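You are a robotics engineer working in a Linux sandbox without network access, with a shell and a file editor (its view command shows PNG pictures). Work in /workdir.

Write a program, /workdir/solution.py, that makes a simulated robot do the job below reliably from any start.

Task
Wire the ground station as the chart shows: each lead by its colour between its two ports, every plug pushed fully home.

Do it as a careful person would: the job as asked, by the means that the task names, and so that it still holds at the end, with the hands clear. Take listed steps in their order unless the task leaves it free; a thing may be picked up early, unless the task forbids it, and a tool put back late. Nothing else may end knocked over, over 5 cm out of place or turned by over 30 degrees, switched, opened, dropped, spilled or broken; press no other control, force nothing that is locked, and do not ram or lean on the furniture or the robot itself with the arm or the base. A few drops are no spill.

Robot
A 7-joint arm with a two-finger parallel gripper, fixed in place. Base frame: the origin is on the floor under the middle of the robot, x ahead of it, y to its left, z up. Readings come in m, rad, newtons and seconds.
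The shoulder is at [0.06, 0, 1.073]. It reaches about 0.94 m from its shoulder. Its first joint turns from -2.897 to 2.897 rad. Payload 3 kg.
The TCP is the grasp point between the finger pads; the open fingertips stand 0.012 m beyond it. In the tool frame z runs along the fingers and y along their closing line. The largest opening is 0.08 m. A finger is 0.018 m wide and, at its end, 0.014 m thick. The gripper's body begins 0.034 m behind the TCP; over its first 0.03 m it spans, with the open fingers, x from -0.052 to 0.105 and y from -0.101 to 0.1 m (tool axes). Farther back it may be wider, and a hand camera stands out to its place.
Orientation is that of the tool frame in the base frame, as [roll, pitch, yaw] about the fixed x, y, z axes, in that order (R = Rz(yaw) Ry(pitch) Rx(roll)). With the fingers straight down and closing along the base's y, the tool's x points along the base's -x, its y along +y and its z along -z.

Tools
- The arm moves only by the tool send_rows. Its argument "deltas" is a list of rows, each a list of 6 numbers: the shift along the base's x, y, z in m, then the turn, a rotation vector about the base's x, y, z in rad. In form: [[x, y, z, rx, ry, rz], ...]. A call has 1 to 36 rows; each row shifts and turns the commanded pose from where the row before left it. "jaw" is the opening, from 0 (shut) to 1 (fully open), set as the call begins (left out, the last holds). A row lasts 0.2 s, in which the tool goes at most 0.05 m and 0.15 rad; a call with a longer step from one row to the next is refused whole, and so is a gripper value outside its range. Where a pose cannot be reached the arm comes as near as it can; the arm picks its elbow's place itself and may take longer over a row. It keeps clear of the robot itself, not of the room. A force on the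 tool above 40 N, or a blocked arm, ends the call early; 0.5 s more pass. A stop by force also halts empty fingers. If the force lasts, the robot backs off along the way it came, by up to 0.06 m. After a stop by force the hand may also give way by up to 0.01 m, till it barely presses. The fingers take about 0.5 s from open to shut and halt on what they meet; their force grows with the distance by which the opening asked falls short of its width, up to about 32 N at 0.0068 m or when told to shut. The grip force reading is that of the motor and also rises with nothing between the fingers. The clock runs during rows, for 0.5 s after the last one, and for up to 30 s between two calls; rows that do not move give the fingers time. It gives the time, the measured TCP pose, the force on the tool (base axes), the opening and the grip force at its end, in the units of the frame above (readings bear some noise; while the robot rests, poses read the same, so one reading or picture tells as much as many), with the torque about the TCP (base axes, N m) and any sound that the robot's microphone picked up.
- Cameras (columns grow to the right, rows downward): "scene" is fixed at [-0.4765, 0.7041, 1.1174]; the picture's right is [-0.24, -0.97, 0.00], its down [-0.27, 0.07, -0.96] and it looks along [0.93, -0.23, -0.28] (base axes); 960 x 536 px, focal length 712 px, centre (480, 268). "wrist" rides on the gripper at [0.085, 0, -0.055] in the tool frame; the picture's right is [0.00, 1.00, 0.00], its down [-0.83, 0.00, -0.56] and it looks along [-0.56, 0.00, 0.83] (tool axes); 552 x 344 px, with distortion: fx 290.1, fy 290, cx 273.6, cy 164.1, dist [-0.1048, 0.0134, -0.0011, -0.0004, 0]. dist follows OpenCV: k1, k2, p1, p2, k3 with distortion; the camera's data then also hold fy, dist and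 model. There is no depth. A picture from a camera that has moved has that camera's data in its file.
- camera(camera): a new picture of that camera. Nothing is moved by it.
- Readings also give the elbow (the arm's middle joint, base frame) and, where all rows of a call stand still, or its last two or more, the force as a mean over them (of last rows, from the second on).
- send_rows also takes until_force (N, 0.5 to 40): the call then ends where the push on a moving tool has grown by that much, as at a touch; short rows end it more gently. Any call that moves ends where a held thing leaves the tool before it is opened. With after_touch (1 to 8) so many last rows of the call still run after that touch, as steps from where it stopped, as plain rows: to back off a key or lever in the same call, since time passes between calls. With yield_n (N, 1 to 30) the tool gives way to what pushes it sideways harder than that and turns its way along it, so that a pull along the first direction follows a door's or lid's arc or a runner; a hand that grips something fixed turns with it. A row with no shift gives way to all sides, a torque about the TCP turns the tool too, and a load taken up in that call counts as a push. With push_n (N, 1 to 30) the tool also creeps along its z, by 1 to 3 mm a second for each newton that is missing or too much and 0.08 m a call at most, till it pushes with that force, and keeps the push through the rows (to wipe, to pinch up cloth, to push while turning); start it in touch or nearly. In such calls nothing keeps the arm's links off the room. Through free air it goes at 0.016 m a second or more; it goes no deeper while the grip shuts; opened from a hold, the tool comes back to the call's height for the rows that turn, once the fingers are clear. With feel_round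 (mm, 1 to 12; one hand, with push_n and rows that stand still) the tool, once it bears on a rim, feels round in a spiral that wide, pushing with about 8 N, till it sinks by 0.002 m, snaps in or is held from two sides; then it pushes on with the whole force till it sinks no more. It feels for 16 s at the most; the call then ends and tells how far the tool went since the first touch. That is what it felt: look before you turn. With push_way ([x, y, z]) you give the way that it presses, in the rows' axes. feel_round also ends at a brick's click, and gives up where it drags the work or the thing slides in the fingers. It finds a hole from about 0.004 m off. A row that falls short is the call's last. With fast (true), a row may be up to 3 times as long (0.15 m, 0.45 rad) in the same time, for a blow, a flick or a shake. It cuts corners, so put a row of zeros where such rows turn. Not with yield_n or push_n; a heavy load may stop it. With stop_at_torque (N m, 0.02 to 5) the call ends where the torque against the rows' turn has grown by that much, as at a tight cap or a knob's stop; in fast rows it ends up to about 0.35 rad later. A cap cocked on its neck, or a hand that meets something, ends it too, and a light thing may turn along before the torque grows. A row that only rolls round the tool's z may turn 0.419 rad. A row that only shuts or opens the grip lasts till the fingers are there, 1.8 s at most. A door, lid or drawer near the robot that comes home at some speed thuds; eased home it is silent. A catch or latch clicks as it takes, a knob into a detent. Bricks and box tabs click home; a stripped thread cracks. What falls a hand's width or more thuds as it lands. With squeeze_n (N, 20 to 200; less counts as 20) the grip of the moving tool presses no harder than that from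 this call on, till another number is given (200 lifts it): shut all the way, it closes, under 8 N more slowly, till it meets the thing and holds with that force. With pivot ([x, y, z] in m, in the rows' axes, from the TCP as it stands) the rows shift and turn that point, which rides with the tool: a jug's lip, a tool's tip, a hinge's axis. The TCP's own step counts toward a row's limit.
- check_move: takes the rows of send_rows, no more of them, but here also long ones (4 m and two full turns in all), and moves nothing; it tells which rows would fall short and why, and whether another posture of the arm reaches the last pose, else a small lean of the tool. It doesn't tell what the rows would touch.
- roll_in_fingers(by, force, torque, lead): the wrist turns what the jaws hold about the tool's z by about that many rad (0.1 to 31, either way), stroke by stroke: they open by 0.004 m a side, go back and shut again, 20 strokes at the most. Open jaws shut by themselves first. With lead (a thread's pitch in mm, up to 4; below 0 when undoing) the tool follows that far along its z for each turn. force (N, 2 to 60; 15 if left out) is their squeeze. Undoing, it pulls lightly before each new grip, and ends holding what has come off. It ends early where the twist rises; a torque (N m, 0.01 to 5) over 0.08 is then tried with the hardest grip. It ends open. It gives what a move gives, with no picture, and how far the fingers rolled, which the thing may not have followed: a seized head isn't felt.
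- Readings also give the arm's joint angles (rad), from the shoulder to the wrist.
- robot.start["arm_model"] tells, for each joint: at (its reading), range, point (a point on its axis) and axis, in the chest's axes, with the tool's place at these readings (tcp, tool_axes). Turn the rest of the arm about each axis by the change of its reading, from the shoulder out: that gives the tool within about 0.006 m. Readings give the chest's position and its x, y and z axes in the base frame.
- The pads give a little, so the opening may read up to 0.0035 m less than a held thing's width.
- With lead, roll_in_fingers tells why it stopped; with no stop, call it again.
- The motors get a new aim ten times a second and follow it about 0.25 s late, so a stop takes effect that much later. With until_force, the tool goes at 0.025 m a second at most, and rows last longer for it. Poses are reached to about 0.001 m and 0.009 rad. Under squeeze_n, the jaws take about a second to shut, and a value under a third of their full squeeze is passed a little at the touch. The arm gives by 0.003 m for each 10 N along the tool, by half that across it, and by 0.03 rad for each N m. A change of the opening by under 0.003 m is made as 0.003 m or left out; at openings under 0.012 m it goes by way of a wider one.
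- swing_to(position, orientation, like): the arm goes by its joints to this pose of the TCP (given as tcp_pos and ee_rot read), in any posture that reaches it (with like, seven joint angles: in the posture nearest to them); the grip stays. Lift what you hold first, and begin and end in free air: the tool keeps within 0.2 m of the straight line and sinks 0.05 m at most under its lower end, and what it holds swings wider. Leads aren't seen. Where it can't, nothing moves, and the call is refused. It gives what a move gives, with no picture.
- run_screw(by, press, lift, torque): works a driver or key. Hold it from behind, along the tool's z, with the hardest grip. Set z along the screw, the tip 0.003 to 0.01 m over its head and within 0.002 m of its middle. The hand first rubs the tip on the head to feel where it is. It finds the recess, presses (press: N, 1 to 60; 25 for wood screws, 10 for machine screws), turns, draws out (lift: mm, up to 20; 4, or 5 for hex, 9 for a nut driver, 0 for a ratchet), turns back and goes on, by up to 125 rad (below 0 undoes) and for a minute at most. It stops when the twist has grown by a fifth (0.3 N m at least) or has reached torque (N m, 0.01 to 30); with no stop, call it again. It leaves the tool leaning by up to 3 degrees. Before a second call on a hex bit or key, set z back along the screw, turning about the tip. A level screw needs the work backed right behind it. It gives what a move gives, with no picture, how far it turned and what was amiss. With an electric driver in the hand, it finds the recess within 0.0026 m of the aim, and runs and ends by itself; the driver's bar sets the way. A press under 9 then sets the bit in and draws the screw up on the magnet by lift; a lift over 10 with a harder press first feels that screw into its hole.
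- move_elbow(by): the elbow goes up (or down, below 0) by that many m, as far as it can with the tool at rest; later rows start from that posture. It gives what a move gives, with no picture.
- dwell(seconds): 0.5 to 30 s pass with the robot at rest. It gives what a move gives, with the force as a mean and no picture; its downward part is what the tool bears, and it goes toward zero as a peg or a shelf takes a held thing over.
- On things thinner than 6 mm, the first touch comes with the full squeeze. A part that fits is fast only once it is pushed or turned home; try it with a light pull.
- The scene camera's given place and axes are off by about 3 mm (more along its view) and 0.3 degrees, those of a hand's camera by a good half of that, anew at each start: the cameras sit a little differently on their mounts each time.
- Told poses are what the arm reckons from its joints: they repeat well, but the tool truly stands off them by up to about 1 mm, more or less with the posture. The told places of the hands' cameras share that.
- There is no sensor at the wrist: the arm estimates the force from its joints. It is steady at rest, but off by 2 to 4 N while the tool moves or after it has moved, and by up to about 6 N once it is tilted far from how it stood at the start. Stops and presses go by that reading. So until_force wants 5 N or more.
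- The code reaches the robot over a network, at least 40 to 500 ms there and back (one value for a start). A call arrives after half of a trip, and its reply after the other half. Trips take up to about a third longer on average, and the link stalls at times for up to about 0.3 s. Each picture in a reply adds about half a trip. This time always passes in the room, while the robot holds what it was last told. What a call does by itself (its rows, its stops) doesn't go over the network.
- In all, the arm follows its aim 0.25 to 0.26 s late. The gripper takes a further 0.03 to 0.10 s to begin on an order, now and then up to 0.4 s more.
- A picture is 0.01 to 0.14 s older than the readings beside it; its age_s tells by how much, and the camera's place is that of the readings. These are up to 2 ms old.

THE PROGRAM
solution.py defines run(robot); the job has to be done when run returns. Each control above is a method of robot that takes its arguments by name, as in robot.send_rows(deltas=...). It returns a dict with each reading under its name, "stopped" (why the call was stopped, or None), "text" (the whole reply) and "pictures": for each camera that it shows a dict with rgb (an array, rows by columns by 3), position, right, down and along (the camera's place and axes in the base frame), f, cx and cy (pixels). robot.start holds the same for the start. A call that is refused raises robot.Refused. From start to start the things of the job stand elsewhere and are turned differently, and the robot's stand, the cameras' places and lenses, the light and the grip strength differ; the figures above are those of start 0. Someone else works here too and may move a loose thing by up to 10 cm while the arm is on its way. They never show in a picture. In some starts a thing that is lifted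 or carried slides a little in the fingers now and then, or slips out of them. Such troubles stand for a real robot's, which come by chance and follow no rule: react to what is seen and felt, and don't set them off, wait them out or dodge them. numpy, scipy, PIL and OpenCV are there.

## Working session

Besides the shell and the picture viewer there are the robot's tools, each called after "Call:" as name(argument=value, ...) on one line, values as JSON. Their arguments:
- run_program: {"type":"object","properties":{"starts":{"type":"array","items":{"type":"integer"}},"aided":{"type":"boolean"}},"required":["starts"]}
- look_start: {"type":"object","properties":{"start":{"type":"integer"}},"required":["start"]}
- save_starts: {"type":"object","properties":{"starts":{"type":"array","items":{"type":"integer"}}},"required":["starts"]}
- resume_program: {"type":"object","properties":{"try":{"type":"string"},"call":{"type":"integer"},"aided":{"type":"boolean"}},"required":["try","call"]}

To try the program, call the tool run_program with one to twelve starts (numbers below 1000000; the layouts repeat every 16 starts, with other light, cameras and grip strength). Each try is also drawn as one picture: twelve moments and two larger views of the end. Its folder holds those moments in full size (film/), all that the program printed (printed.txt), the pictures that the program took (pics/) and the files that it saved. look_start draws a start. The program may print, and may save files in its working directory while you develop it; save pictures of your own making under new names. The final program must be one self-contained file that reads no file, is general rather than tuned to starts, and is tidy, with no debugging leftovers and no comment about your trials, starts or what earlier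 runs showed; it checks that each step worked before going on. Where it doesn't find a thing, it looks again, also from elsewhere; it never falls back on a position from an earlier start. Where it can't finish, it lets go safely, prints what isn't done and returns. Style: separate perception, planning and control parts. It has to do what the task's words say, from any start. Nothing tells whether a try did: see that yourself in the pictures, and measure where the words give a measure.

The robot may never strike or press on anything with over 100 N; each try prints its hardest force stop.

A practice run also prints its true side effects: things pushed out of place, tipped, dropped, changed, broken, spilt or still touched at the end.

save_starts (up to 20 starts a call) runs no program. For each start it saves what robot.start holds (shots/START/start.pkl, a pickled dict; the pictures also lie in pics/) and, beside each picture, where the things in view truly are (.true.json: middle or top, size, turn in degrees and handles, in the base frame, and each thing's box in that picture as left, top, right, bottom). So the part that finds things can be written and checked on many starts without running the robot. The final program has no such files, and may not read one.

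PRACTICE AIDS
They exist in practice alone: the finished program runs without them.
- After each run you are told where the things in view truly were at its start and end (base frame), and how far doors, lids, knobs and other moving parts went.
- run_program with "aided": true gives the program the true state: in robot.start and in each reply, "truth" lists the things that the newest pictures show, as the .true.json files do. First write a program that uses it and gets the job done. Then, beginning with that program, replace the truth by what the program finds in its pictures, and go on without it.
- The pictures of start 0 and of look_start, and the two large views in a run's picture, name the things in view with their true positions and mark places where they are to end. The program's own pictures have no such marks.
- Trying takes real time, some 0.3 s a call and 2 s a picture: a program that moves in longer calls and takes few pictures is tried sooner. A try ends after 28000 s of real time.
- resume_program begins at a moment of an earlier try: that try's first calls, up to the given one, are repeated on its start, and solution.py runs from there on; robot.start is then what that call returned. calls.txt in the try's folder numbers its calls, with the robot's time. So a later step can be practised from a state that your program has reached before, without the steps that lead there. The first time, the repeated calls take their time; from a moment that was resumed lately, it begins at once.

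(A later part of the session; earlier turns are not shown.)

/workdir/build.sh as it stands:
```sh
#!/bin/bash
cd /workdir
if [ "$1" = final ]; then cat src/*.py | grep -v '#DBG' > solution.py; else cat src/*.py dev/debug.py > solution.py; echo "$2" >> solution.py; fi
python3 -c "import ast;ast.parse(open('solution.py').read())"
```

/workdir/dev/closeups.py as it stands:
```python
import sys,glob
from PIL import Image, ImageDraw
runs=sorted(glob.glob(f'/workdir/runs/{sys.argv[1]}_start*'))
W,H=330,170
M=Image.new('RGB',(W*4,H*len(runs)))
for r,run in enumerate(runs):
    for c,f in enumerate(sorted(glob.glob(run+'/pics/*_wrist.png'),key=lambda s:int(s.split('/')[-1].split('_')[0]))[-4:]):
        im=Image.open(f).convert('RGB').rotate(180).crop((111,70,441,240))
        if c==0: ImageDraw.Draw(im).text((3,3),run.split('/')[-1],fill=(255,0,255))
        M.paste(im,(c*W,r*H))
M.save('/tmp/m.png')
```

```bash
cd /workdir && ./build.sh final && cmp solution.py /tmp/c/solution.py && md5sum solution.py && awk 'length>120' solution.py; grep -n "LOG\|STATE\|DBG\|_wire\|truth\|open(" solution.py; python3 -m pyflakes solution.py 2>&1 | head; cp solution.py old/final_069.py; cp -r src old/src_069; diff old/final_067.py solution.py | tail -75
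```

```text
4bb10fe96e20ad1861fec220b6413b42  solution.py
python3.13: No module named pyflakes
>     pinch: Pose
>     goal: Pose
> 
> 
> def plan_tug(room, bench, plug):
>     """The tug on a plug's cord where that lies clear, as near the plug as the hand can get; None if it can't."""
>     row, (points, yaws) = room.row, bench.cord_points(plug.colour)
>     leads = np.max(list(bench.shares.values()), 0)
>     distances = np.linalg.norm(points - plug.centre, axis=1)
>     for k in distances.argsort():
>         for yaw in (*wrist_yaws(yaws[k], row), *wrist_yaws(yaws[k] + np.pi, row)):
>             pinch = lowered_to(Pose(points[k], yaw, 0.0), GRIP_OPENING, room.station.bench_z + 0.001)
>             if bench.value(leads, finger_tracks(pinch, 0.007, GRIP_OPENING, points[k, 2])).max() > 0.5:
>                 break
>             by = max(min(0.14 + distances[k], 0.28) - row.local(points[k])[1], 0.05)
>             goal = pinch.shifted(-by * row.ahead)
>             if room.admits_descent(pinch, GRIP_OPENING) and room.admits_descent(goal, GRIP_OPENING):
>                 return Tug(plug.colour, pinch, goal)
>     return None
> 
> 
1226a1261,1267
>     def tug(self, bench, colour):
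>         """Draws a lead into the open by its cord, if there is no grasp at all on its loose plugs."""
>         plugs = bench.plugs_of(colour)
>         if not plugs or self.tries[colour] >= 4 or any(self.grasp(bench, p, 4 * GRASP_LIMIT) for p in plugs):
>             return None
>         return plan_tug(self.room, bench, plugs[0])
> 
1248c1289,1292
<         """A step for when there is no good one: a fresh start, another lead or, at the last, a poorer grasp."""
---
>         """A step for when there is no good one.
> 
>         In this order: a fresh start, another lead that buries no plug, a poorer grasp, a tug, and whatever is left.
>         """
1250,1252c1294,1299
<         steps = itertools.chain(map(self.fresh_start, leads),
<                                 (self.wiring_step(bench, colour, limit * GRASP_LIMIT)
<                                  for limit in (1, 2, 4) for colour in leads))
---
>         steps = itertools.chain(
>             map(self.fresh_start, leads),
>             (self.wiring_step(bench, colour, GRASP_LIMIT) for colour in leads if not self.conflicts(bench, colour)[0]),
>             (self.wiring_step(bench, colour, 2 * GRASP_LIMIT) for colour in leads[:1] if self.tries[colour] < 4),
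>             (self.tug(bench, colour) for colour in leads),
>             (self.wiring_step(bench, colour, limit * GRASP_LIMIT) for limit in (1, 2, 4) for colour in leads))
1404a1452
> LEAST_PINCH = 0.0005        # and a smaller one than this that no cord is
1563c1611
<     def carry(self, *poses):
---
>     def carry(self, *poses, least_opening=LEAST_GRIP):
1570c1618
<                 if arm.opening < LEAST_GRIP:
---
>                 if arm.opening < least_opening:
1705a1754,1766
>     def draw_clear(self, tug):
>         """Does a tug. Whatever comes of it, the hand is empty afterward."""
>         arm, above = self.arm, tug.pinch.shifted(0.035 * UP)
>         self.planner.tries[tug.colour] += 1
>         if not (self.go_over(tug.pinch.shifted(0.06 * UP), jaw=GRIP_OPENING / FULL_OPENING)
>                 and arm.move(above, step=0.012) and arm.settle(above, 0.001) and arm.touch_down(0.035) < 0.003):
>             return
>         arm.set_opening(0)
>         if LEAST_PINCH < arm.opening < LEAST_GRIP:
>             self.carry(arm.aim.shifted(0.02 * UP), tug.goal.shifted(0.02 * UP), least_opening=LEAST_PINCH)
>             arm.touch_down(self.height_of(arm.aim) - self.height_of(tug.goal) - 0.001)
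>         arm.set_opening(GRIP_OPENING)
> 
1739a1801,1803
>             if isinstance(step, Tug):
>                 self.draw_clear(step)
>                 continue
```

Call:
run_program(starts=[327,330,331,332,333,334,335,336,337,338,339], aided=false)

```text
start 327: the program ran to its end; ended at 1077 s after 501 calls; force stops 0; side effects: none; picture: runs/069_start327/film.png
truly, at the start (base frame, m): red lead middle [0.13, 0.524, 0.743]; red plug middle [0.224, 0.604, 0.746], turned -64.0 degrees; red plug middle [0.25, 0.55, 0.746], turned -64.0 degrees; white lead middle [0.259, 0.413, 0.743]; white plug middle [0.295, 0.533, 0.746], turned -31.0 degrees; white plug middle [0.346, 0.503, 0.746], turned -31.0 degrees; green lead middle [0.367, 0.372, 0.743]; green plug middle [0.437, 0.474, 0.746], turned -49.0 degrees; green plug middle [0.476, 0.429, 0.746], turned -49.0 degrees; yellow lead middle [0.462, 0.219, 0.744]; yellow plug middle [0.459, 0.343, 0.746], turned -12.0 degrees; yellow plug middle [0.517, 0.333, 0.746], turned -14.0 degrees; blue lead middle [0.514, 0.189, 0.744]; blue plug middle [0.613, 0.277, 0.746], turned -57.0 degrees; blue plug middle [0.624, 0.213, 0.746], turned -57.0 degrees; wiring chart middle [0.613, 0.698, 0.963], turned -43.0 degrees
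truly, at the end (base frame, m): red lead middle [0.461, 0.361, 0.763]; red plug middle [0.623, 0.326, 0.776], turned -45.0 degrees; red plug middle [0.428, 0.521, 0.776], turned 49.0 degrees; white lead middle [0.528, 0.272, 0.767]; white plug middle [0.658, 0.293, 0.776], turned -45.0 degrees; white plug middle [0.554, 0.398, 0.776], turned 86.0 degrees; green lead middle [0.235, 0.552, 0.755]; green plug middle [0.266, 0.682, 0.776], turned -45.0 degrees; green plug middle [0.363, 0.586, 0.776], turned -45.0 degrees; yellow lead middle [0.353, 0.485, 0.767]; yellow plug middle [0.521, 0.431, 0.776], turned 0.0 degrees; yellow plug middle [0.302, 0.65, 0.776], turned -45.0 degrees; blue lead middle [0.369, 0.432, 0.766]; blue plug middle [0.487, 0.462, 0.776], turned 13.0 degrees; blue plug middle [0.395, 0.553, 0.776], turned -45.0 degrees
All five leads are wired as the chart shows.

start 330: the program ran to its end; ended at 964 s after 477 calls; force stops 0; side effects: none; picture: runs/069_start330/film.png
truly, at the start (base frame, m): red lead middle [0.125, 0.749, 0.743]; red plug middle [0.223, 0.825, 0.746], turned -67.0 degrees; red plug middle [0.247, 0.77, 0.746], turned -67.0 degrees; white lead middle [0.332, 0.513, 0.745]; white plug middle [0.343, 0.639, 0.746], turned -17.0 degrees; white plug middle [0.399, 0.617, 0.746], turned -18.0 degrees; green lead middle [0.358, 0.466, 0.743]; green plug middle [0.448, 0.55, 0.746], turned -58.0 degrees; green plug middle [0.477, 0.497, 0.746], turned -63.0 degrees; yellow lead middle [0.439, 0.364, 0.743]; yellow plug middle [0.53, 0.45, 0.746], turned -60.0 degrees; yellow plug middle [0.56, 0.398, 0.746], turned -60.0 degrees; blue lead middle [0.5, 0.273, 0.743]; blue plug middle [0.597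, 0.349, 0.746], turned -66.0 degrees; blue plug middle [0.621, 0.294, 0.746], turned -66.0 degrees
truly, at the end (base frame, m): red lead middle [0.5, 0.465, 0.767]; red plug middle [0.658, 0.432, 0.776], turned -45.0 degrees; red plug middle [0.463, 0.627, 0.776], turned -45.0 degrees; white lead middle [0.562, 0.367, 0.756]; white plug middle [0.589, 0.504, 0.776], turned -45.0 degrees; white plug middle [0.694, 0.399, 0.776], turned -45.0 degrees; green lead middle [0.269, 0.659, 0.755]; green plug middle [0.302, 0.788, 0.776], turned -45.0 degrees; green plug middle [0.398, 0.692, 0.776], turned -45.0 degrees; yellow lead middle [0.386, 0.587, 0.759]; yellow plug middle [0.337, 0.756, 0.776], turned -45.0 degrees; yellow plug middle [0.556, 0.537, 0.776], turned -45.0 degrees; blue lead middle [0.397, 0.53, 0.757]; blue plug middle [0.43, 0.66, 0.776], turned -45.0 degrees; blue plug middle [0.522, 0.568, 0.776], turned -45.0 degrees
All five leads are wired as the chart shows.

start 331: the program ran to its end; ended at 943 s after 481 calls; force stops 0; side effects: none; picture: runs/069_start331/film.png
truly, at the start (base frame, m): red lead middle [0.137, 0.588, 0.743]; red plug middle [0.208, 0.689, 0.746], turned -49.0 degrees; red plug middle [0.247, 0.644, 0.746], turned -49.0 degrees; white lead middle [0.337, 0.478, 0.743]; white plug middle [0.402, 0.585, 0.746], turned -45.0 degrees; white plug middle [0.445, 0.543, 0.746], turned -45.0 degrees; green lead middle [0.352, 0.448, 0.743]; green plug middle [0.415, 0.554, 0.746], turned -45.0 degrees; green plug middle [0.457, 0.511, 0.746], turned -46.0 degrees; yellow lead middle [0.371, 0.335, 0.743]; yellow plug middle [0.422, 0.45, 0.746], turned -38.0 degrees; yellow plug middle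 [0.469, 0.413, 0.746], turned -38.0 degrees; blue lead middle [0.498, 0.382, 0.743]; blue plug middle [0.538, 0.501, 0.746], turned -38.0 degrees; blue plug middle [0.585, 0.464, 0.746], turned -38.0 degrees
truly, at the end (base frame, m): red lead middle [0.499, 0.467, 0.767]; red plug middle [0.658, 0.432, 0.776], turned -45.0 degrees; red plug middle [0.463, 0.627, 0.776], turned -45.0 degrees; white lead middle [0.563, 0.378, 0.767]; white plug middle [0.694, 0.399, 0.776], turned -45.0 degrees; white plug middle [0.589, 0.504, 0.776], turned -44.0 degrees; green lead middle [0.268, 0.66, 0.756]; green plug middle [0.302, 0.788, 0.776], turned -45.0 degrees; green plug middle [0.398, 0.692, 0.776], turned -45.0 degrees; yellow lead middle [0.386, 0.587, 0.758]; yellow plug middle [0.337, 0.756, 0.776], turned -45.0 degrees; yellow plug middle [0.556, 0.537, 0.776], turned -45.0 degrees; blue lead middle [0.401, 0.527, 0.756]; blue plug middle [0.43, 0.66, 0.776], turned -45.0 degrees; blue plug middle [0.522, 0.567, 0.775], turned -45.0 degrees
All five leads are wired as the chart shows.

start 332: the program ran to its end; ended at 1035 s after 478 calls; force stops 0; side effects: none; picture: runs/069_start332/film.png
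truly, at the start (base frame, m): red lead middle [0.148, 0.615, 0.743]; red plug middle [0.178, 0.734, 0.746], turned -28.0 degrees; red plug middle [0.231, 0.706, 0.746], turned -28.0 degrees; white lead middle [0.225, 0.484, 0.743]; white plug middle [0.257, 0.605, 0.746], turned -29.0 degrees; white plug middle [0.31, 0.577, 0.746], turned -29.0 degrees; green lead middle [0.359, 0.436, 0.743]; green plug middle [0.381, 0.557, 0.746], turned -28.0 degrees; green plug middle [0.434, 0.528, 0.746], turned -28.0 degrees; yellow lead middle [0.334, 0.327, 0.743]; yellow plug middle [0.391, 0.438, 0.746], turned -41.0 degrees; yellow plug middle [0.436, 0.399, 0.746], turned -41.0 degrees; blue lead middle [0.45, 0.2, 0.743]; blue plug middle [0.485, 0.318, 0.746], turned -31.0 degrees; blue plug middle [0.537, 0.287, 0.746], turned -31.0 degrees
truly, at the end (base frame, m): red lead middle [0.432, 0.462, 0.762]; red plug middle [0.587, 0.432, 0.775], turned -45.0 degrees; red plug middle [0.392, 0.627, 0.776], turned -45.0 degrees; white lead middle [0.491, 0.367, 0.757]; white plug middle [0.518, 0.504, 0.776], turned -45.0 degrees; white plug middle [0.623, 0.4, 0.776], turned -45.0 degrees; green lead middle [0.209, 0.658, 0.772]; green plug middle [0.327, 0.692, 0.776], turned 135.0 degrees; green plug middle [0.231, 0.788, 0.776], turned -45.0 degrees; yellow lead middle [0.315, 0.587, 0.759]; yellow plug middle [0.267, 0.756, 0.776], turned -45.0 degrees; yellow plug middle [0.486, 0.537, 0.776], turned -45.0 degrees; blue lead middle [0.326, 0.53, 0.757]; blue plug middle [0.36, 0.659, 0.776], turned -45.0 degrees; blue plug middle [0.452, 0.568, 0.776], turned -45.0 degrees
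All five leads are wired as the chart shows.

start 333: the program ran to its end; ended at 930 s after 474 calls; force stops 0; side effects: none; picture: runs/069_start333/film.png
truly, at the start (base frame, m): red lead middle [0.189, 0.699, 0.743]; red plug middle [0.271, 0.791, 0.746], turned -56.0 degrees; red plug middle [0.305, 0.741, 0.746], turned -56.0 degrees; white lead middle [0.301, 0.552, 0.743]; white plug middle [0.382, 0.647, 0.746], turned -55.0 degrees; white plug middle [0.417, 0.598, 0.746], turned -55.0 degrees; green lead middle [0.378, 0.425, 0.743]; green plug middle [0.444, 0.529, 0.746], turned -47.0 degrees; green plug middle [0.485, 0.485, 0.746], turned -47.0 degrees; yellow lead middle [0.516, 0.301, 0.743]; yellow plug middle [0.555, 0.42, 0.746], turned -32.0 degrees; yellow plug middle [0.606, 0.388, 0.746], turned -32.0 degrees; blue lead middle [0.567, 0.209, 0.743]; blue plug middle [0.643, 0.306, 0.746], turned -52.0 degrees; blue plug middle [0.68, 0.259, 0.746], turned -52.0 degrees
truly, at the end (base frame, m): red lead middle [0.528, 0.429, 0.759]; red plug middle [0.498, 0.592, 0.776], turned -45.0 degrees; red plug middle [0.693, 0.397, 0.776], turned -45.0 degrees; white lead middle [0.599, 0.343, 0.767]; white plug middle [0.729, 0.364, 0.776], turned -45.0 degrees; white plug middle [0.624, 0.469, 0.776], turned -33.0 degrees; green lead middle [0.303, 0.624, 0.755]; green plug middle [0.337, 0.753, 0.776], turned -45.0 degrees; green plug middle [0.433, 0.657, 0.776], turned -45.0 degrees; yellow lead middle [0.421, 0.552, 0.759]; yellow plug middle [0.373, 0.72, 0.776], turned -45.0 degrees; yellow plug middle [0.592, 0.501, 0.776], turned -45.0 degrees; blue lead middle [0.43, 0.497, 0.756]; blue plug middle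 [0.466, 0.624, 0.776], turned -45.0 degrees; blue plug middle [0.558, 0.532, 0.776], turned -45.0 degrees
All five leads are wired as the chart shows.

start 334: the program ran to its end; ended at 920 s after 450 calls; force stops 0; side effects: none; picture: runs/069_start334/film.png
truly, at the start (base frame, m): red lead middle [0.175, 0.479, 0.745]; red plug middle [0.198, 0.6, 0.746], turned -26.0 degrees; red plug middle [0.249, 0.577, 0.747], turned -23.0 degrees; white lead middle [0.202, 0.455, 0.744]; white plug middle [0.308, 0.522, 0.746], turned -72.0 degrees; white plug middle [0.327, 0.465, 0.746], turned -67.0 degrees; green lead middle [0.362, 0.268, 0.743]; green plug middle [0.361, 0.392, 0.746], turned -14.0 degrees; green plug middle [0.419, 0.377, 0.746], turned -14.0 degrees; yellow lead middle [0.486, 0.204, 0.744]; yellow plug middle [0.466, 0.329, 0.746], turned -6.0 degrees; yellow plug middle [0.526, 0.321, 0.746], turned -7.0 degrees; blue lead middle [0.471, 0.185, 0.745]; blue plug middle [0.579, 0.244, 0.747], turned -76.0 degrees; blue plug middle [0.595, 0.186, 0.746], turned -76.0 degrees
truly, at the end (base frame, m): red lead middle [0.495, 0.325, 0.765]; red plug middle [0.658, 0.29, 0.776], turned -45.0 degrees; red plug middle [0.463, 0.485, 0.776], turned 136.0 degrees; white lead middle [0.559, 0.228, 0.757]; white plug middle [0.589, 0.363, 0.776], turned -45.0 degrees; white plug middle [0.694, 0.258, 0.776], turned -45.0 degrees; green lead middle [0.267, 0.519, 0.757]; green plug middle [0.302, 0.647, 0.776], turned -45.0 degrees; green plug middle [0.398, 0.551, 0.776], turned -45.0 degrees; yellow lead middle [0.389, 0.446, 0.768]; yellow plug middle [0.556, 0.395, 0.776], turned 135.0 degrees; yellow plug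 middle [0.337, 0.614, 0.776], turned -45.0 degrees; blue lead middle [0.4, 0.389, 0.767]; blue plug middle [0.43, 0.518, 0.776], turned 135.0 degrees; blue plug middle [0.522, 0.426, 0.776], turned -45.0 degrees
All five leads are wired as the chart shows.

start 335: the program ran to its end; ended at 1077 s after 494 calls; force stops 0; side effects: none; picture: runs/069_start335/film.png
truly, at the start (base frame, m): red lead middle [-0.001, 0.594, 0.743]; red plug middle [0.107, 0.652, 0.746], turned -76.0 degrees; red plug middle [0.122, 0.594, 0.746], turned -76.0 degrees; white lead middle [0.188, 0.434, 0.743]; white plug middle [0.264, 0.534, 0.746], turned -51.0 degrees; white plug middle [0.302, 0.487, 0.746], turned -51.0 degrees; green lead middle [0.236, 0.3, 0.745]; green plug middle [0.286, 0.414, 0.747], turned -34.0 degrees; green plug middle [0.327, 0.381, 0.749], turned -36.0 degrees; yellow lead middle [0.288, 0.351, 0.743]; yellow plug middle [0.397, 0.414, 0.746], turned -74.0 degrees; yellow plug middle [0.413, 0.356, 0.746], turned -74.0 degrees; blue lead middle [0.402, 0.239, 0.743]; blue plug middle [0.479, 0.335, 0.746], turned -53.0 degrees; blue plug middle [0.515, 0.287, 0.746], turned -53.0 degrees
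truly, at the end (base frame, m): red lead middle [0.386, 0.358, 0.76]; red plug middle [0.357, 0.521, 0.776], turned -45.0 degrees; red plug middle [0.552, 0.326, 0.776], turned -45.0 degrees; white lead middle [0.458, 0.271, 0.767]; white plug middle [0.588, 0.293, 0.776], turned -45.0 degrees; white plug middle [0.483, 0.398, 0.776], turned -41.0 degrees; green lead middle [0.161, 0.555, 0.755]; green plug middle [0.196, 0.682, 0.776], turned -45.0 degrees; green plug middle [0.292, 0.586, 0.776], turned -45.0 degrees; yellow lead middle [0.281, 0.479, 0.759]; yellow plug middle [0.231, 0.65, 0.776], turned -45.0 degrees; yellow plug middle [0.45, 0.431, 0.776], turned -45.0 degrees; blue lead middle [0.289, 0.426, 0.756]; blue plug middle [0.324, 0.553, 0.776], turned -45.0 degrees; blue plug middle [0.416, 0.462, 0.776], turned -45.0 degrees
All five leads are wired as the chart shows.

start 336: the program ran to its end; ended at 870 s after 467 calls; force stops 0; side effects: none; picture: runs/069_start336/film.png
truly, at the start (base frame, m): red lead middle [0.127, 0.741, 0.743]; red plug middle [0.238, 0.794, 0.746], turned -78.0 degrees; red plug middle [0.25, 0.736, 0.746], turned -78.0 degrees; white lead middle [0.247, 0.607, 0.743]; white plug middle [0.339, 0.693, 0.746], turned -61.0 degrees; white plug middle [0.368, 0.64, 0.746], turned -61.0 degrees; green lead middle [0.322, 0.484, 0.743]; green plug middle [0.412, 0.568, 0.746], turned -61.0 degrees; green plug middle [0.441, 0.516, 0.746], turned -61.0 degrees; yellow lead middle [0.313, 0.341, 0.741]; yellow plug middle [0.37, 0.452, 0.746], turned -41.0 degrees; yellow plug middle [0.415, 0.413, 0.746], turned -41.0 degrees; blue lead middle [0.53, 0.271, 0.743]; blue plug middle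 [0.614, 0.362, 0.746], turned -57.0 degrees; blue plug middle [0.646, 0.311, 0.746], turned -57.0 degrees
truly, at the end (base frame, m): red lead middle [0.499, 0.466, 0.767]; red plug middle [0.658, 0.432, 0.776], turned -45.0 degrees; red plug middle [0.463, 0.627, 0.776], turned -45.0 degrees; white lead middle [0.563, 0.378, 0.767]; white plug middle [0.694, 0.4, 0.776], turned -45.0 degrees; white plug middle [0.589, 0.504, 0.776], turned 79.0 degrees; green lead middle [0.268, 0.66, 0.756]; green plug middle [0.302, 0.788, 0.776], turned -45.0 degrees; green plug middle [0.398, 0.692, 0.776], turned -45.0 degrees; yellow lead middle [0.385, 0.587, 0.759]; yellow plug middle [0.337, 0.756, 0.776], turned -45.0 degrees; yellow plug middle [0.556, 0.537, 0.776], turned -45.0 degrees; blue lead middle [0.397, 0.53, 0.757]; blue plug middle [0.43, 0.66, 0.776], turned -45.0 degrees; blue plug middle [0.522, 0.568, 0.776], turned -45.0 degrees
All five leads are wired as the chart shows.

start 337: the program ran to its end; ended at 922 s after 479 calls; force stops 0; side effects: none; picture: runs/069_start337/film.png
truly, at the start (base frame, m): red lead middle [0.153, 0.617, 0.743]; red plug middle [0.259, 0.681, 0.746], turned -73.0 degrees; red plug middle [0.276, 0.623, 0.746], turned -73.0 degrees; white lead middle [0.25, 0.504, 0.743]; white plug middle [0.359, 0.568, 0.746], turned -73.0 degrees; white plug middle [0.376, 0.511, 0.746], turned -73.0 degrees; green lead middle [0.358, 0.406, 0.743]; green plug middle [0.435, 0.503, 0.746], turned -52.0 degrees; green plug middle [0.471, 0.455, 0.746], turned -52.0 degrees; yellow lead middle [0.438, 0.269, 0.744]; yellow plug middle [0.466, 0.39, 0.746], turned -31.0 degrees; yellow plug middle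 [0.519, 0.366, 0.746], turned -29.0 degrees; blue lead middle [0.47, 0.233, 0.744]; blue plug middle [0.584, 0.285, 0.746], turned -78.0 degrees; blue plug middle [0.589, 0.23, 0.746], turned -74.0 degrees
truly, at the end (base frame, m): red lead middle [0.498, 0.399, 0.776]; red plug middle [0.658, 0.361, 0.776], turned -45.0 degrees; red plug middle [0.463, 0.556, 0.776], turned -45.0 degrees; white lead middle [0.562, 0.296, 0.757]; white plug middle [0.589, 0.433, 0.776], turned -45.0 degrees; white plug middle [0.694, 0.329, 0.776], turned -45.0 degrees; green lead middle [0.269, 0.588, 0.756]; green plug middle [0.302, 0.718, 0.776], turned -45.0 degrees; green plug middle [0.398, 0.621, 0.776], turned -45.0 degrees; yellow lead middle [0.404, 0.51, 0.766]; yellow plug middle [0.337, 0.685, 0.776], turned -44.0 degrees; yellow plug middle [0.556, 0.466, 0.776], turned -45.0 degrees; blue lead middle [0.392, 0.466, 0.76]; blue plug middle [0.431, 0.589, 0.776], turned -45.0 degrees; blue plug middle [0.522, 0.497, 0.776], turned -45.0 degrees
All five leads are wired as the chart shows.

start 338: the program ran to its end; ended at 932 s after 461 calls; force stops 0; side effects: none; picture: runs/069_start338/film.png
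truly, at the start (base frame, m): red lead middle [0.0, 0.548, 0.744]; red plug middle [0.085, 0.64, 0.746], turned -56.0 degrees; red plug middle [0.115, 0.587, 0.747], turned -56.0 degrees; white lead middle [0.107, 0.541, 0.743]; white plug middle [0.213, 0.608, 0.746], turned -72.0 degrees; white plug middle [0.233, 0.551, 0.746], turned -72.0 degrees; green lead middle [0.226, 0.358, 0.743]; green plug middle [0.249, 0.479, 0.746], turned -25.0 degrees; green plug middle [0.303, 0.454, 0.746], turned -25.0 degrees; yellow lead middle [0.301, 0.316, 0.743]; yellow plug middle [0.347, 0.433, 0.746], turned -35.0 degrees; yellow plug middle [0.396, 0.398, 0.746], turned -35.0 degrees; blue lead middle [0.405, 0.199, 0.743]; blue plug middle [0.495, 0.284, 0.746], turned -61.0 degrees; blue plug middle [0.524, 0.231, 0.746], turned -61.0 degrees
truly, at the end (base frame, m): red lead middle [0.355, 0.396, 0.766]; red plug middle [0.517, 0.361, 0.776], turned -45.0 degrees; red plug middle [0.322, 0.556, 0.776], turned -84.0 degrees; white lead middle [0.42, 0.297, 0.757]; white plug middle [0.448, 0.433, 0.776], turned -45.0 degrees; white plug middle [0.552, 0.329, 0.776], turned -45.0 degrees; green lead middle [0.126, 0.589, 0.756]; green plug middle [0.16, 0.718, 0.776], turned -45.0 degrees; green plug middle [0.257, 0.621, 0.776], turned -45.0 degrees; yellow lead middle [0.244, 0.516, 0.759]; yellow plug middle [0.196, 0.685, 0.776], turned -45.0 degrees; yellow plug middle [0.415, 0.466, 0.776], turned -45.0 degrees; blue lead middle [0.254, 0.462, 0.755]; blue plug middle [0.289, 0.589, 0.776], turned -45.0 degrees; blue plug middle [0.381, 0.497, 0.776], turned -45.0 degrees
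All five leads are wired as the chart shows.

start 339: the program ran to its end; ended at 882 s after 463 calls; force stops 0; side effects: none; picture: runs/069_start339/film.png
truly, at the start (base frame, m): red lead middle [0.239, 0.616, 0.743]; red plug middle [0.333, 0.696, 0.746], turned -64.0 degrees; red plug middle [0.359, 0.643, 0.746], turned -64.0 degrees; white lead middle [0.394, 0.389, 0.743]; white plug middle [0.428, 0.511, 0.746], turned -28.0 degrees; white plug middle [0.477, 0.48, 0.746], turned -31.0 degrees; green lead middle [0.477, 0.352, 0.744]; green plug middle [0.555, 0.448, 0.746], turned -51.0 degrees; green plug middle [0.59, 0.402, 0.746], turned -56.0 degrees; yellow lead middle [0.542, 0.321, 0.743]; yellow plug middle [0.646, 0.39, 0.746], turned -71.0 degrees; yellow plug middle [0.666, 0.333, 0.746], turned -70.0 degrees; blue lead middle [0.542, 0.156, 0.743]; blue plug middle [0.633, 0.239, 0.746], turned -62.0 degrees; blue plug middle [0.662, 0.187, 0.746], turned -62.0 degrees
truly, at the end (base frame, m): red lead middle [0.606, 0.363, 0.768]; red plug middle [0.764, 0.326, 0.776], turned -45.0 degrees; red plug middle [0.569, 0.521, 0.776], turned -45.0 degrees; white lead middle [0.669, 0.272, 0.767]; white plug middle [0.8, 0.293, 0.776], turned -45.0 degrees; white plug middle [0.695, 0.398, 0.776], turned -55.0 degrees; green lead middle [0.374, 0.555, 0.755]; green plug middle [0.408, 0.682, 0.776], turned -45.0 degrees; green plug middle [0.504, 0.586, 0.776], turned -45.0 degrees; yellow lead middle [0.492, 0.481, 0.759]; yellow plug middle [0.443, 0.65, 0.776], turned -45.0 degrees; yellow plug middle [0.663, 0.431, 0.776], turned -45.0 degrees; blue lead middle [0.502, 0.425, 0.757]; blue plug middle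 [0.537, 0.553, 0.776], turned -45.0 degrees; blue plug middle [0.628, 0.462, 0.776], turned -45.0 degrees
All five leads are wired as the chart shows.
```

```bash
cd /workdir && md5sum solution.py runs/069_start339/solution.py && python3 dev/closeups.py 069; python3 dev/steps.py 069
python3 - <<'EOF'
# depth of each plug against the depth that the same port has in the other tries (true end positions, mm)
import numpy as np
E={
327:[(266,682),(302,650),(363,586),(395,553),(428,521),(487,462),(521,431),(554,398),(623,326),(658,293)],
330:[(302,788),(337,756),(398,692),(430,660),(463,627),(522,568),(556,537),(589,504),(658,432),(694,399)],
331:[(302,788),(337,756),(398,692),(430,660),(463,627),(522,567),(556,537),(589,504),(658,432),(694,399)],
332:[(231,788),(267,756),(327,692),(360,659),(392,627),(452,568),(486,537),(518,504),(587,432),(623,400)],
333:[(337,753),(373,720),(433,657),(466,624),(498,592),(558,532),(592,501),(624,469),(693,397),(729,364)],
334:[(302,647),(337,614),(398,551),(430,518),(463,485),(522,426),(556,395),(589,363),(658,290),(694,258)],
335:[(196,682),(231,650),(292,586),(324,553),(357,521),(416,462),(450,431),(483,398),(552,326),(588,293)],
336:[(302,788),(337,756),(398,692),(430,660),(463,627),(522,568),(556,537),(589,504),(658,432),(694,400)],
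337:[(302,718),(337,685),(398,621),(431,589),(463,556),(522,497),(556,466),(589,433),(658,361),(694,329)],
338:[(160,718),(196,685),(257,621),(289,589),(322,556),(381,497),(415,466),(448,433),(517,361),(552,329)],
339:[(408,682),(443,650),(504,586),(537,553),(569,521),(628,462),(663,431),(695,398),(764,326),(800,293)]}
D=np.array(list(E.values()),float).sum(2)/2**.5
D-=D.mean(1,keepdims=True); D-=np.median(D,0)
np.set_printoptions(precision=1,suppress=True)
for k,d in zip(E,-D): print(k,d)
EOF
```

```text
4bb10fe96e20ad1861fec220b6413b42  solution.py
4bb10fe96e20ad1861fec220b6413b42  runs/069_start339/solution.py
327 15 R12@038 R14@064 W12@093 W14@118 G23@145 G25@180 Y32@217 Y7@262 Y24@280 B25@315 B26@351 W27@387 W26@426 R30@462 R27@504 7
330 14 R11@038 R13@063 W15@090 W13@120 G24@146 G23@182 Y25@217 Y24@253 B24@288 B26@323 W35@360 W23@408 R27@441 R26@478 7
331 14 B16@037 R12@070 R14@095 W17@123 G27@153 G26@193 Y24@230 Y27@265 B26@303 B24@340 W27@374 W24@413 R26@447 R23@483 7
332 14 R13@038 R14@067 W12@096 W14@121 B30@147 G25@191 Y25@228 ?24@264 B24@299 B24@335 W31@369 W23@412 R25@445 R26@481 7
333 14 R11@037 R14@063 W13@092 W15@119 G23@147 G26@182 Y28@220 Y23@260 B23@294 B22@329 W27@361 W24@400 R31@435 R26@477 7
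334 12 R15@037 W17@069 G23@101 G28@137 Y27@178 Y26@217 B25@255 B26@291 W30@328 ?24@370 R32@404 R27@447 7
335 14 R13@041 R15@070 W14@100 W14@128 G26@155 G26@194 Y23@232 Y28@266 B23@305 B27@340 W33@377 W27@422 R28@460 R27@499 7
336 14 R11@037 R13@062 W12@090 W14@116 G22@142 G26@177 Y25@215 Y26@252 B23@289 B22@324 W30@357 W26@398 R25@435 R24@470 7
337 14 R11@038 R13@063 W12@091 W14@116 G26@142 G24@181 Y27@217 Y23@256 B30@290 B26@332 W26@368 W26@406 R29@442 R24@482 7
338 13 R16@038 W12@071 W16@096 G25@126 G26@163 Y23@201 Y21@236 B22@268 B24@302 W32@337 W29@381 R29@420 R27@461 7
339 13 R11@038 R14@063 W17@092 G27@125 G27@166 Y26@205 Y27@243 B22@281 B26@314 ?31@351 W24@393 R26@428 R26@464 7
327 [ 0.5 -0.2 -0.2  0.4 -0.2 -0.2 -0.2 -0.2 -0.2  0.6]
330 [-0.  -0.  -0.  -0.1 -0.  -0.   0.  -0.  -0.   0.1]
331 [-0.1 -0.1 -0.1 -0.1 -0.1  0.6 -0.1 -0.1 -0.1 -0. ]
332 [ 0.3 -0.4  0.3  0.2  0.3 -0.4 -0.4  0.3  0.3 -0.4]
333 [-0.  -0.  -0.  -0.1 -0.  -0.   0.  -0.  -0.   0.1]
334 [-0.4  0.3 -0.4  0.2  0.3  0.3  0.3 -0.4  0.3 -0.4]
335 [-0.1 -0.1 -0.1  0.6 -0.1 -0.1 -0.1 -0.1 -0.1 -0. ]
336 [ 0.1  0.1  0.1 -0.   0.1  0.1  0.1  0.1  0.1 -0.6]
337 [-0.5  0.2  0.2 -0.6  0.2  0.2  0.2  0.2  0.2 -0.4]
338 [-0.  -0.  -0.  -0.1 -0.  -0.  -0.  -0.  -0.   0.1]
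339 [ 0.1  0.1  0.1  0.   0.1  0.1 -0.6  0.1  0.1  0.1]
```

View /tmp/m.png

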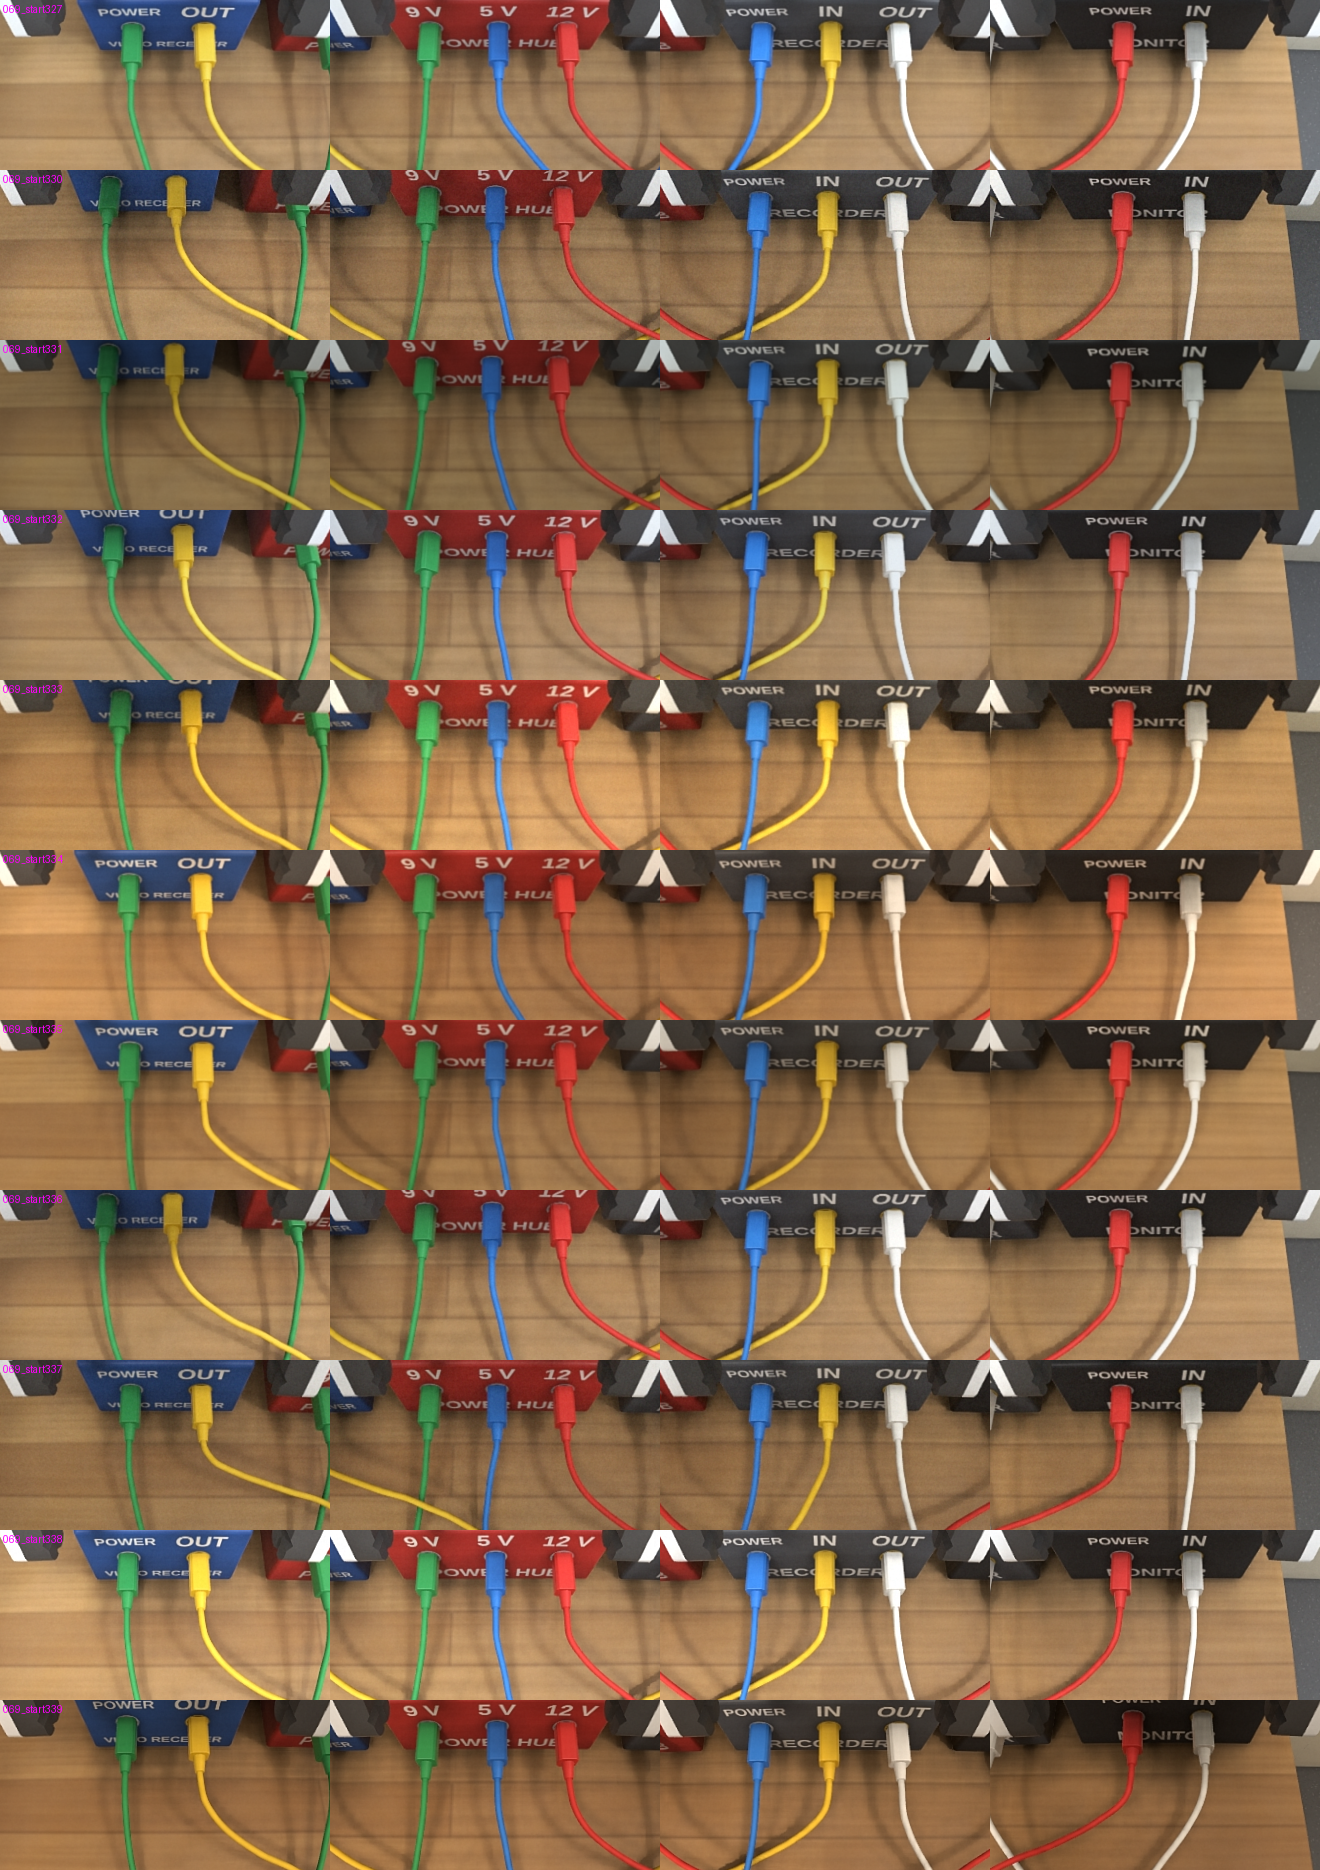

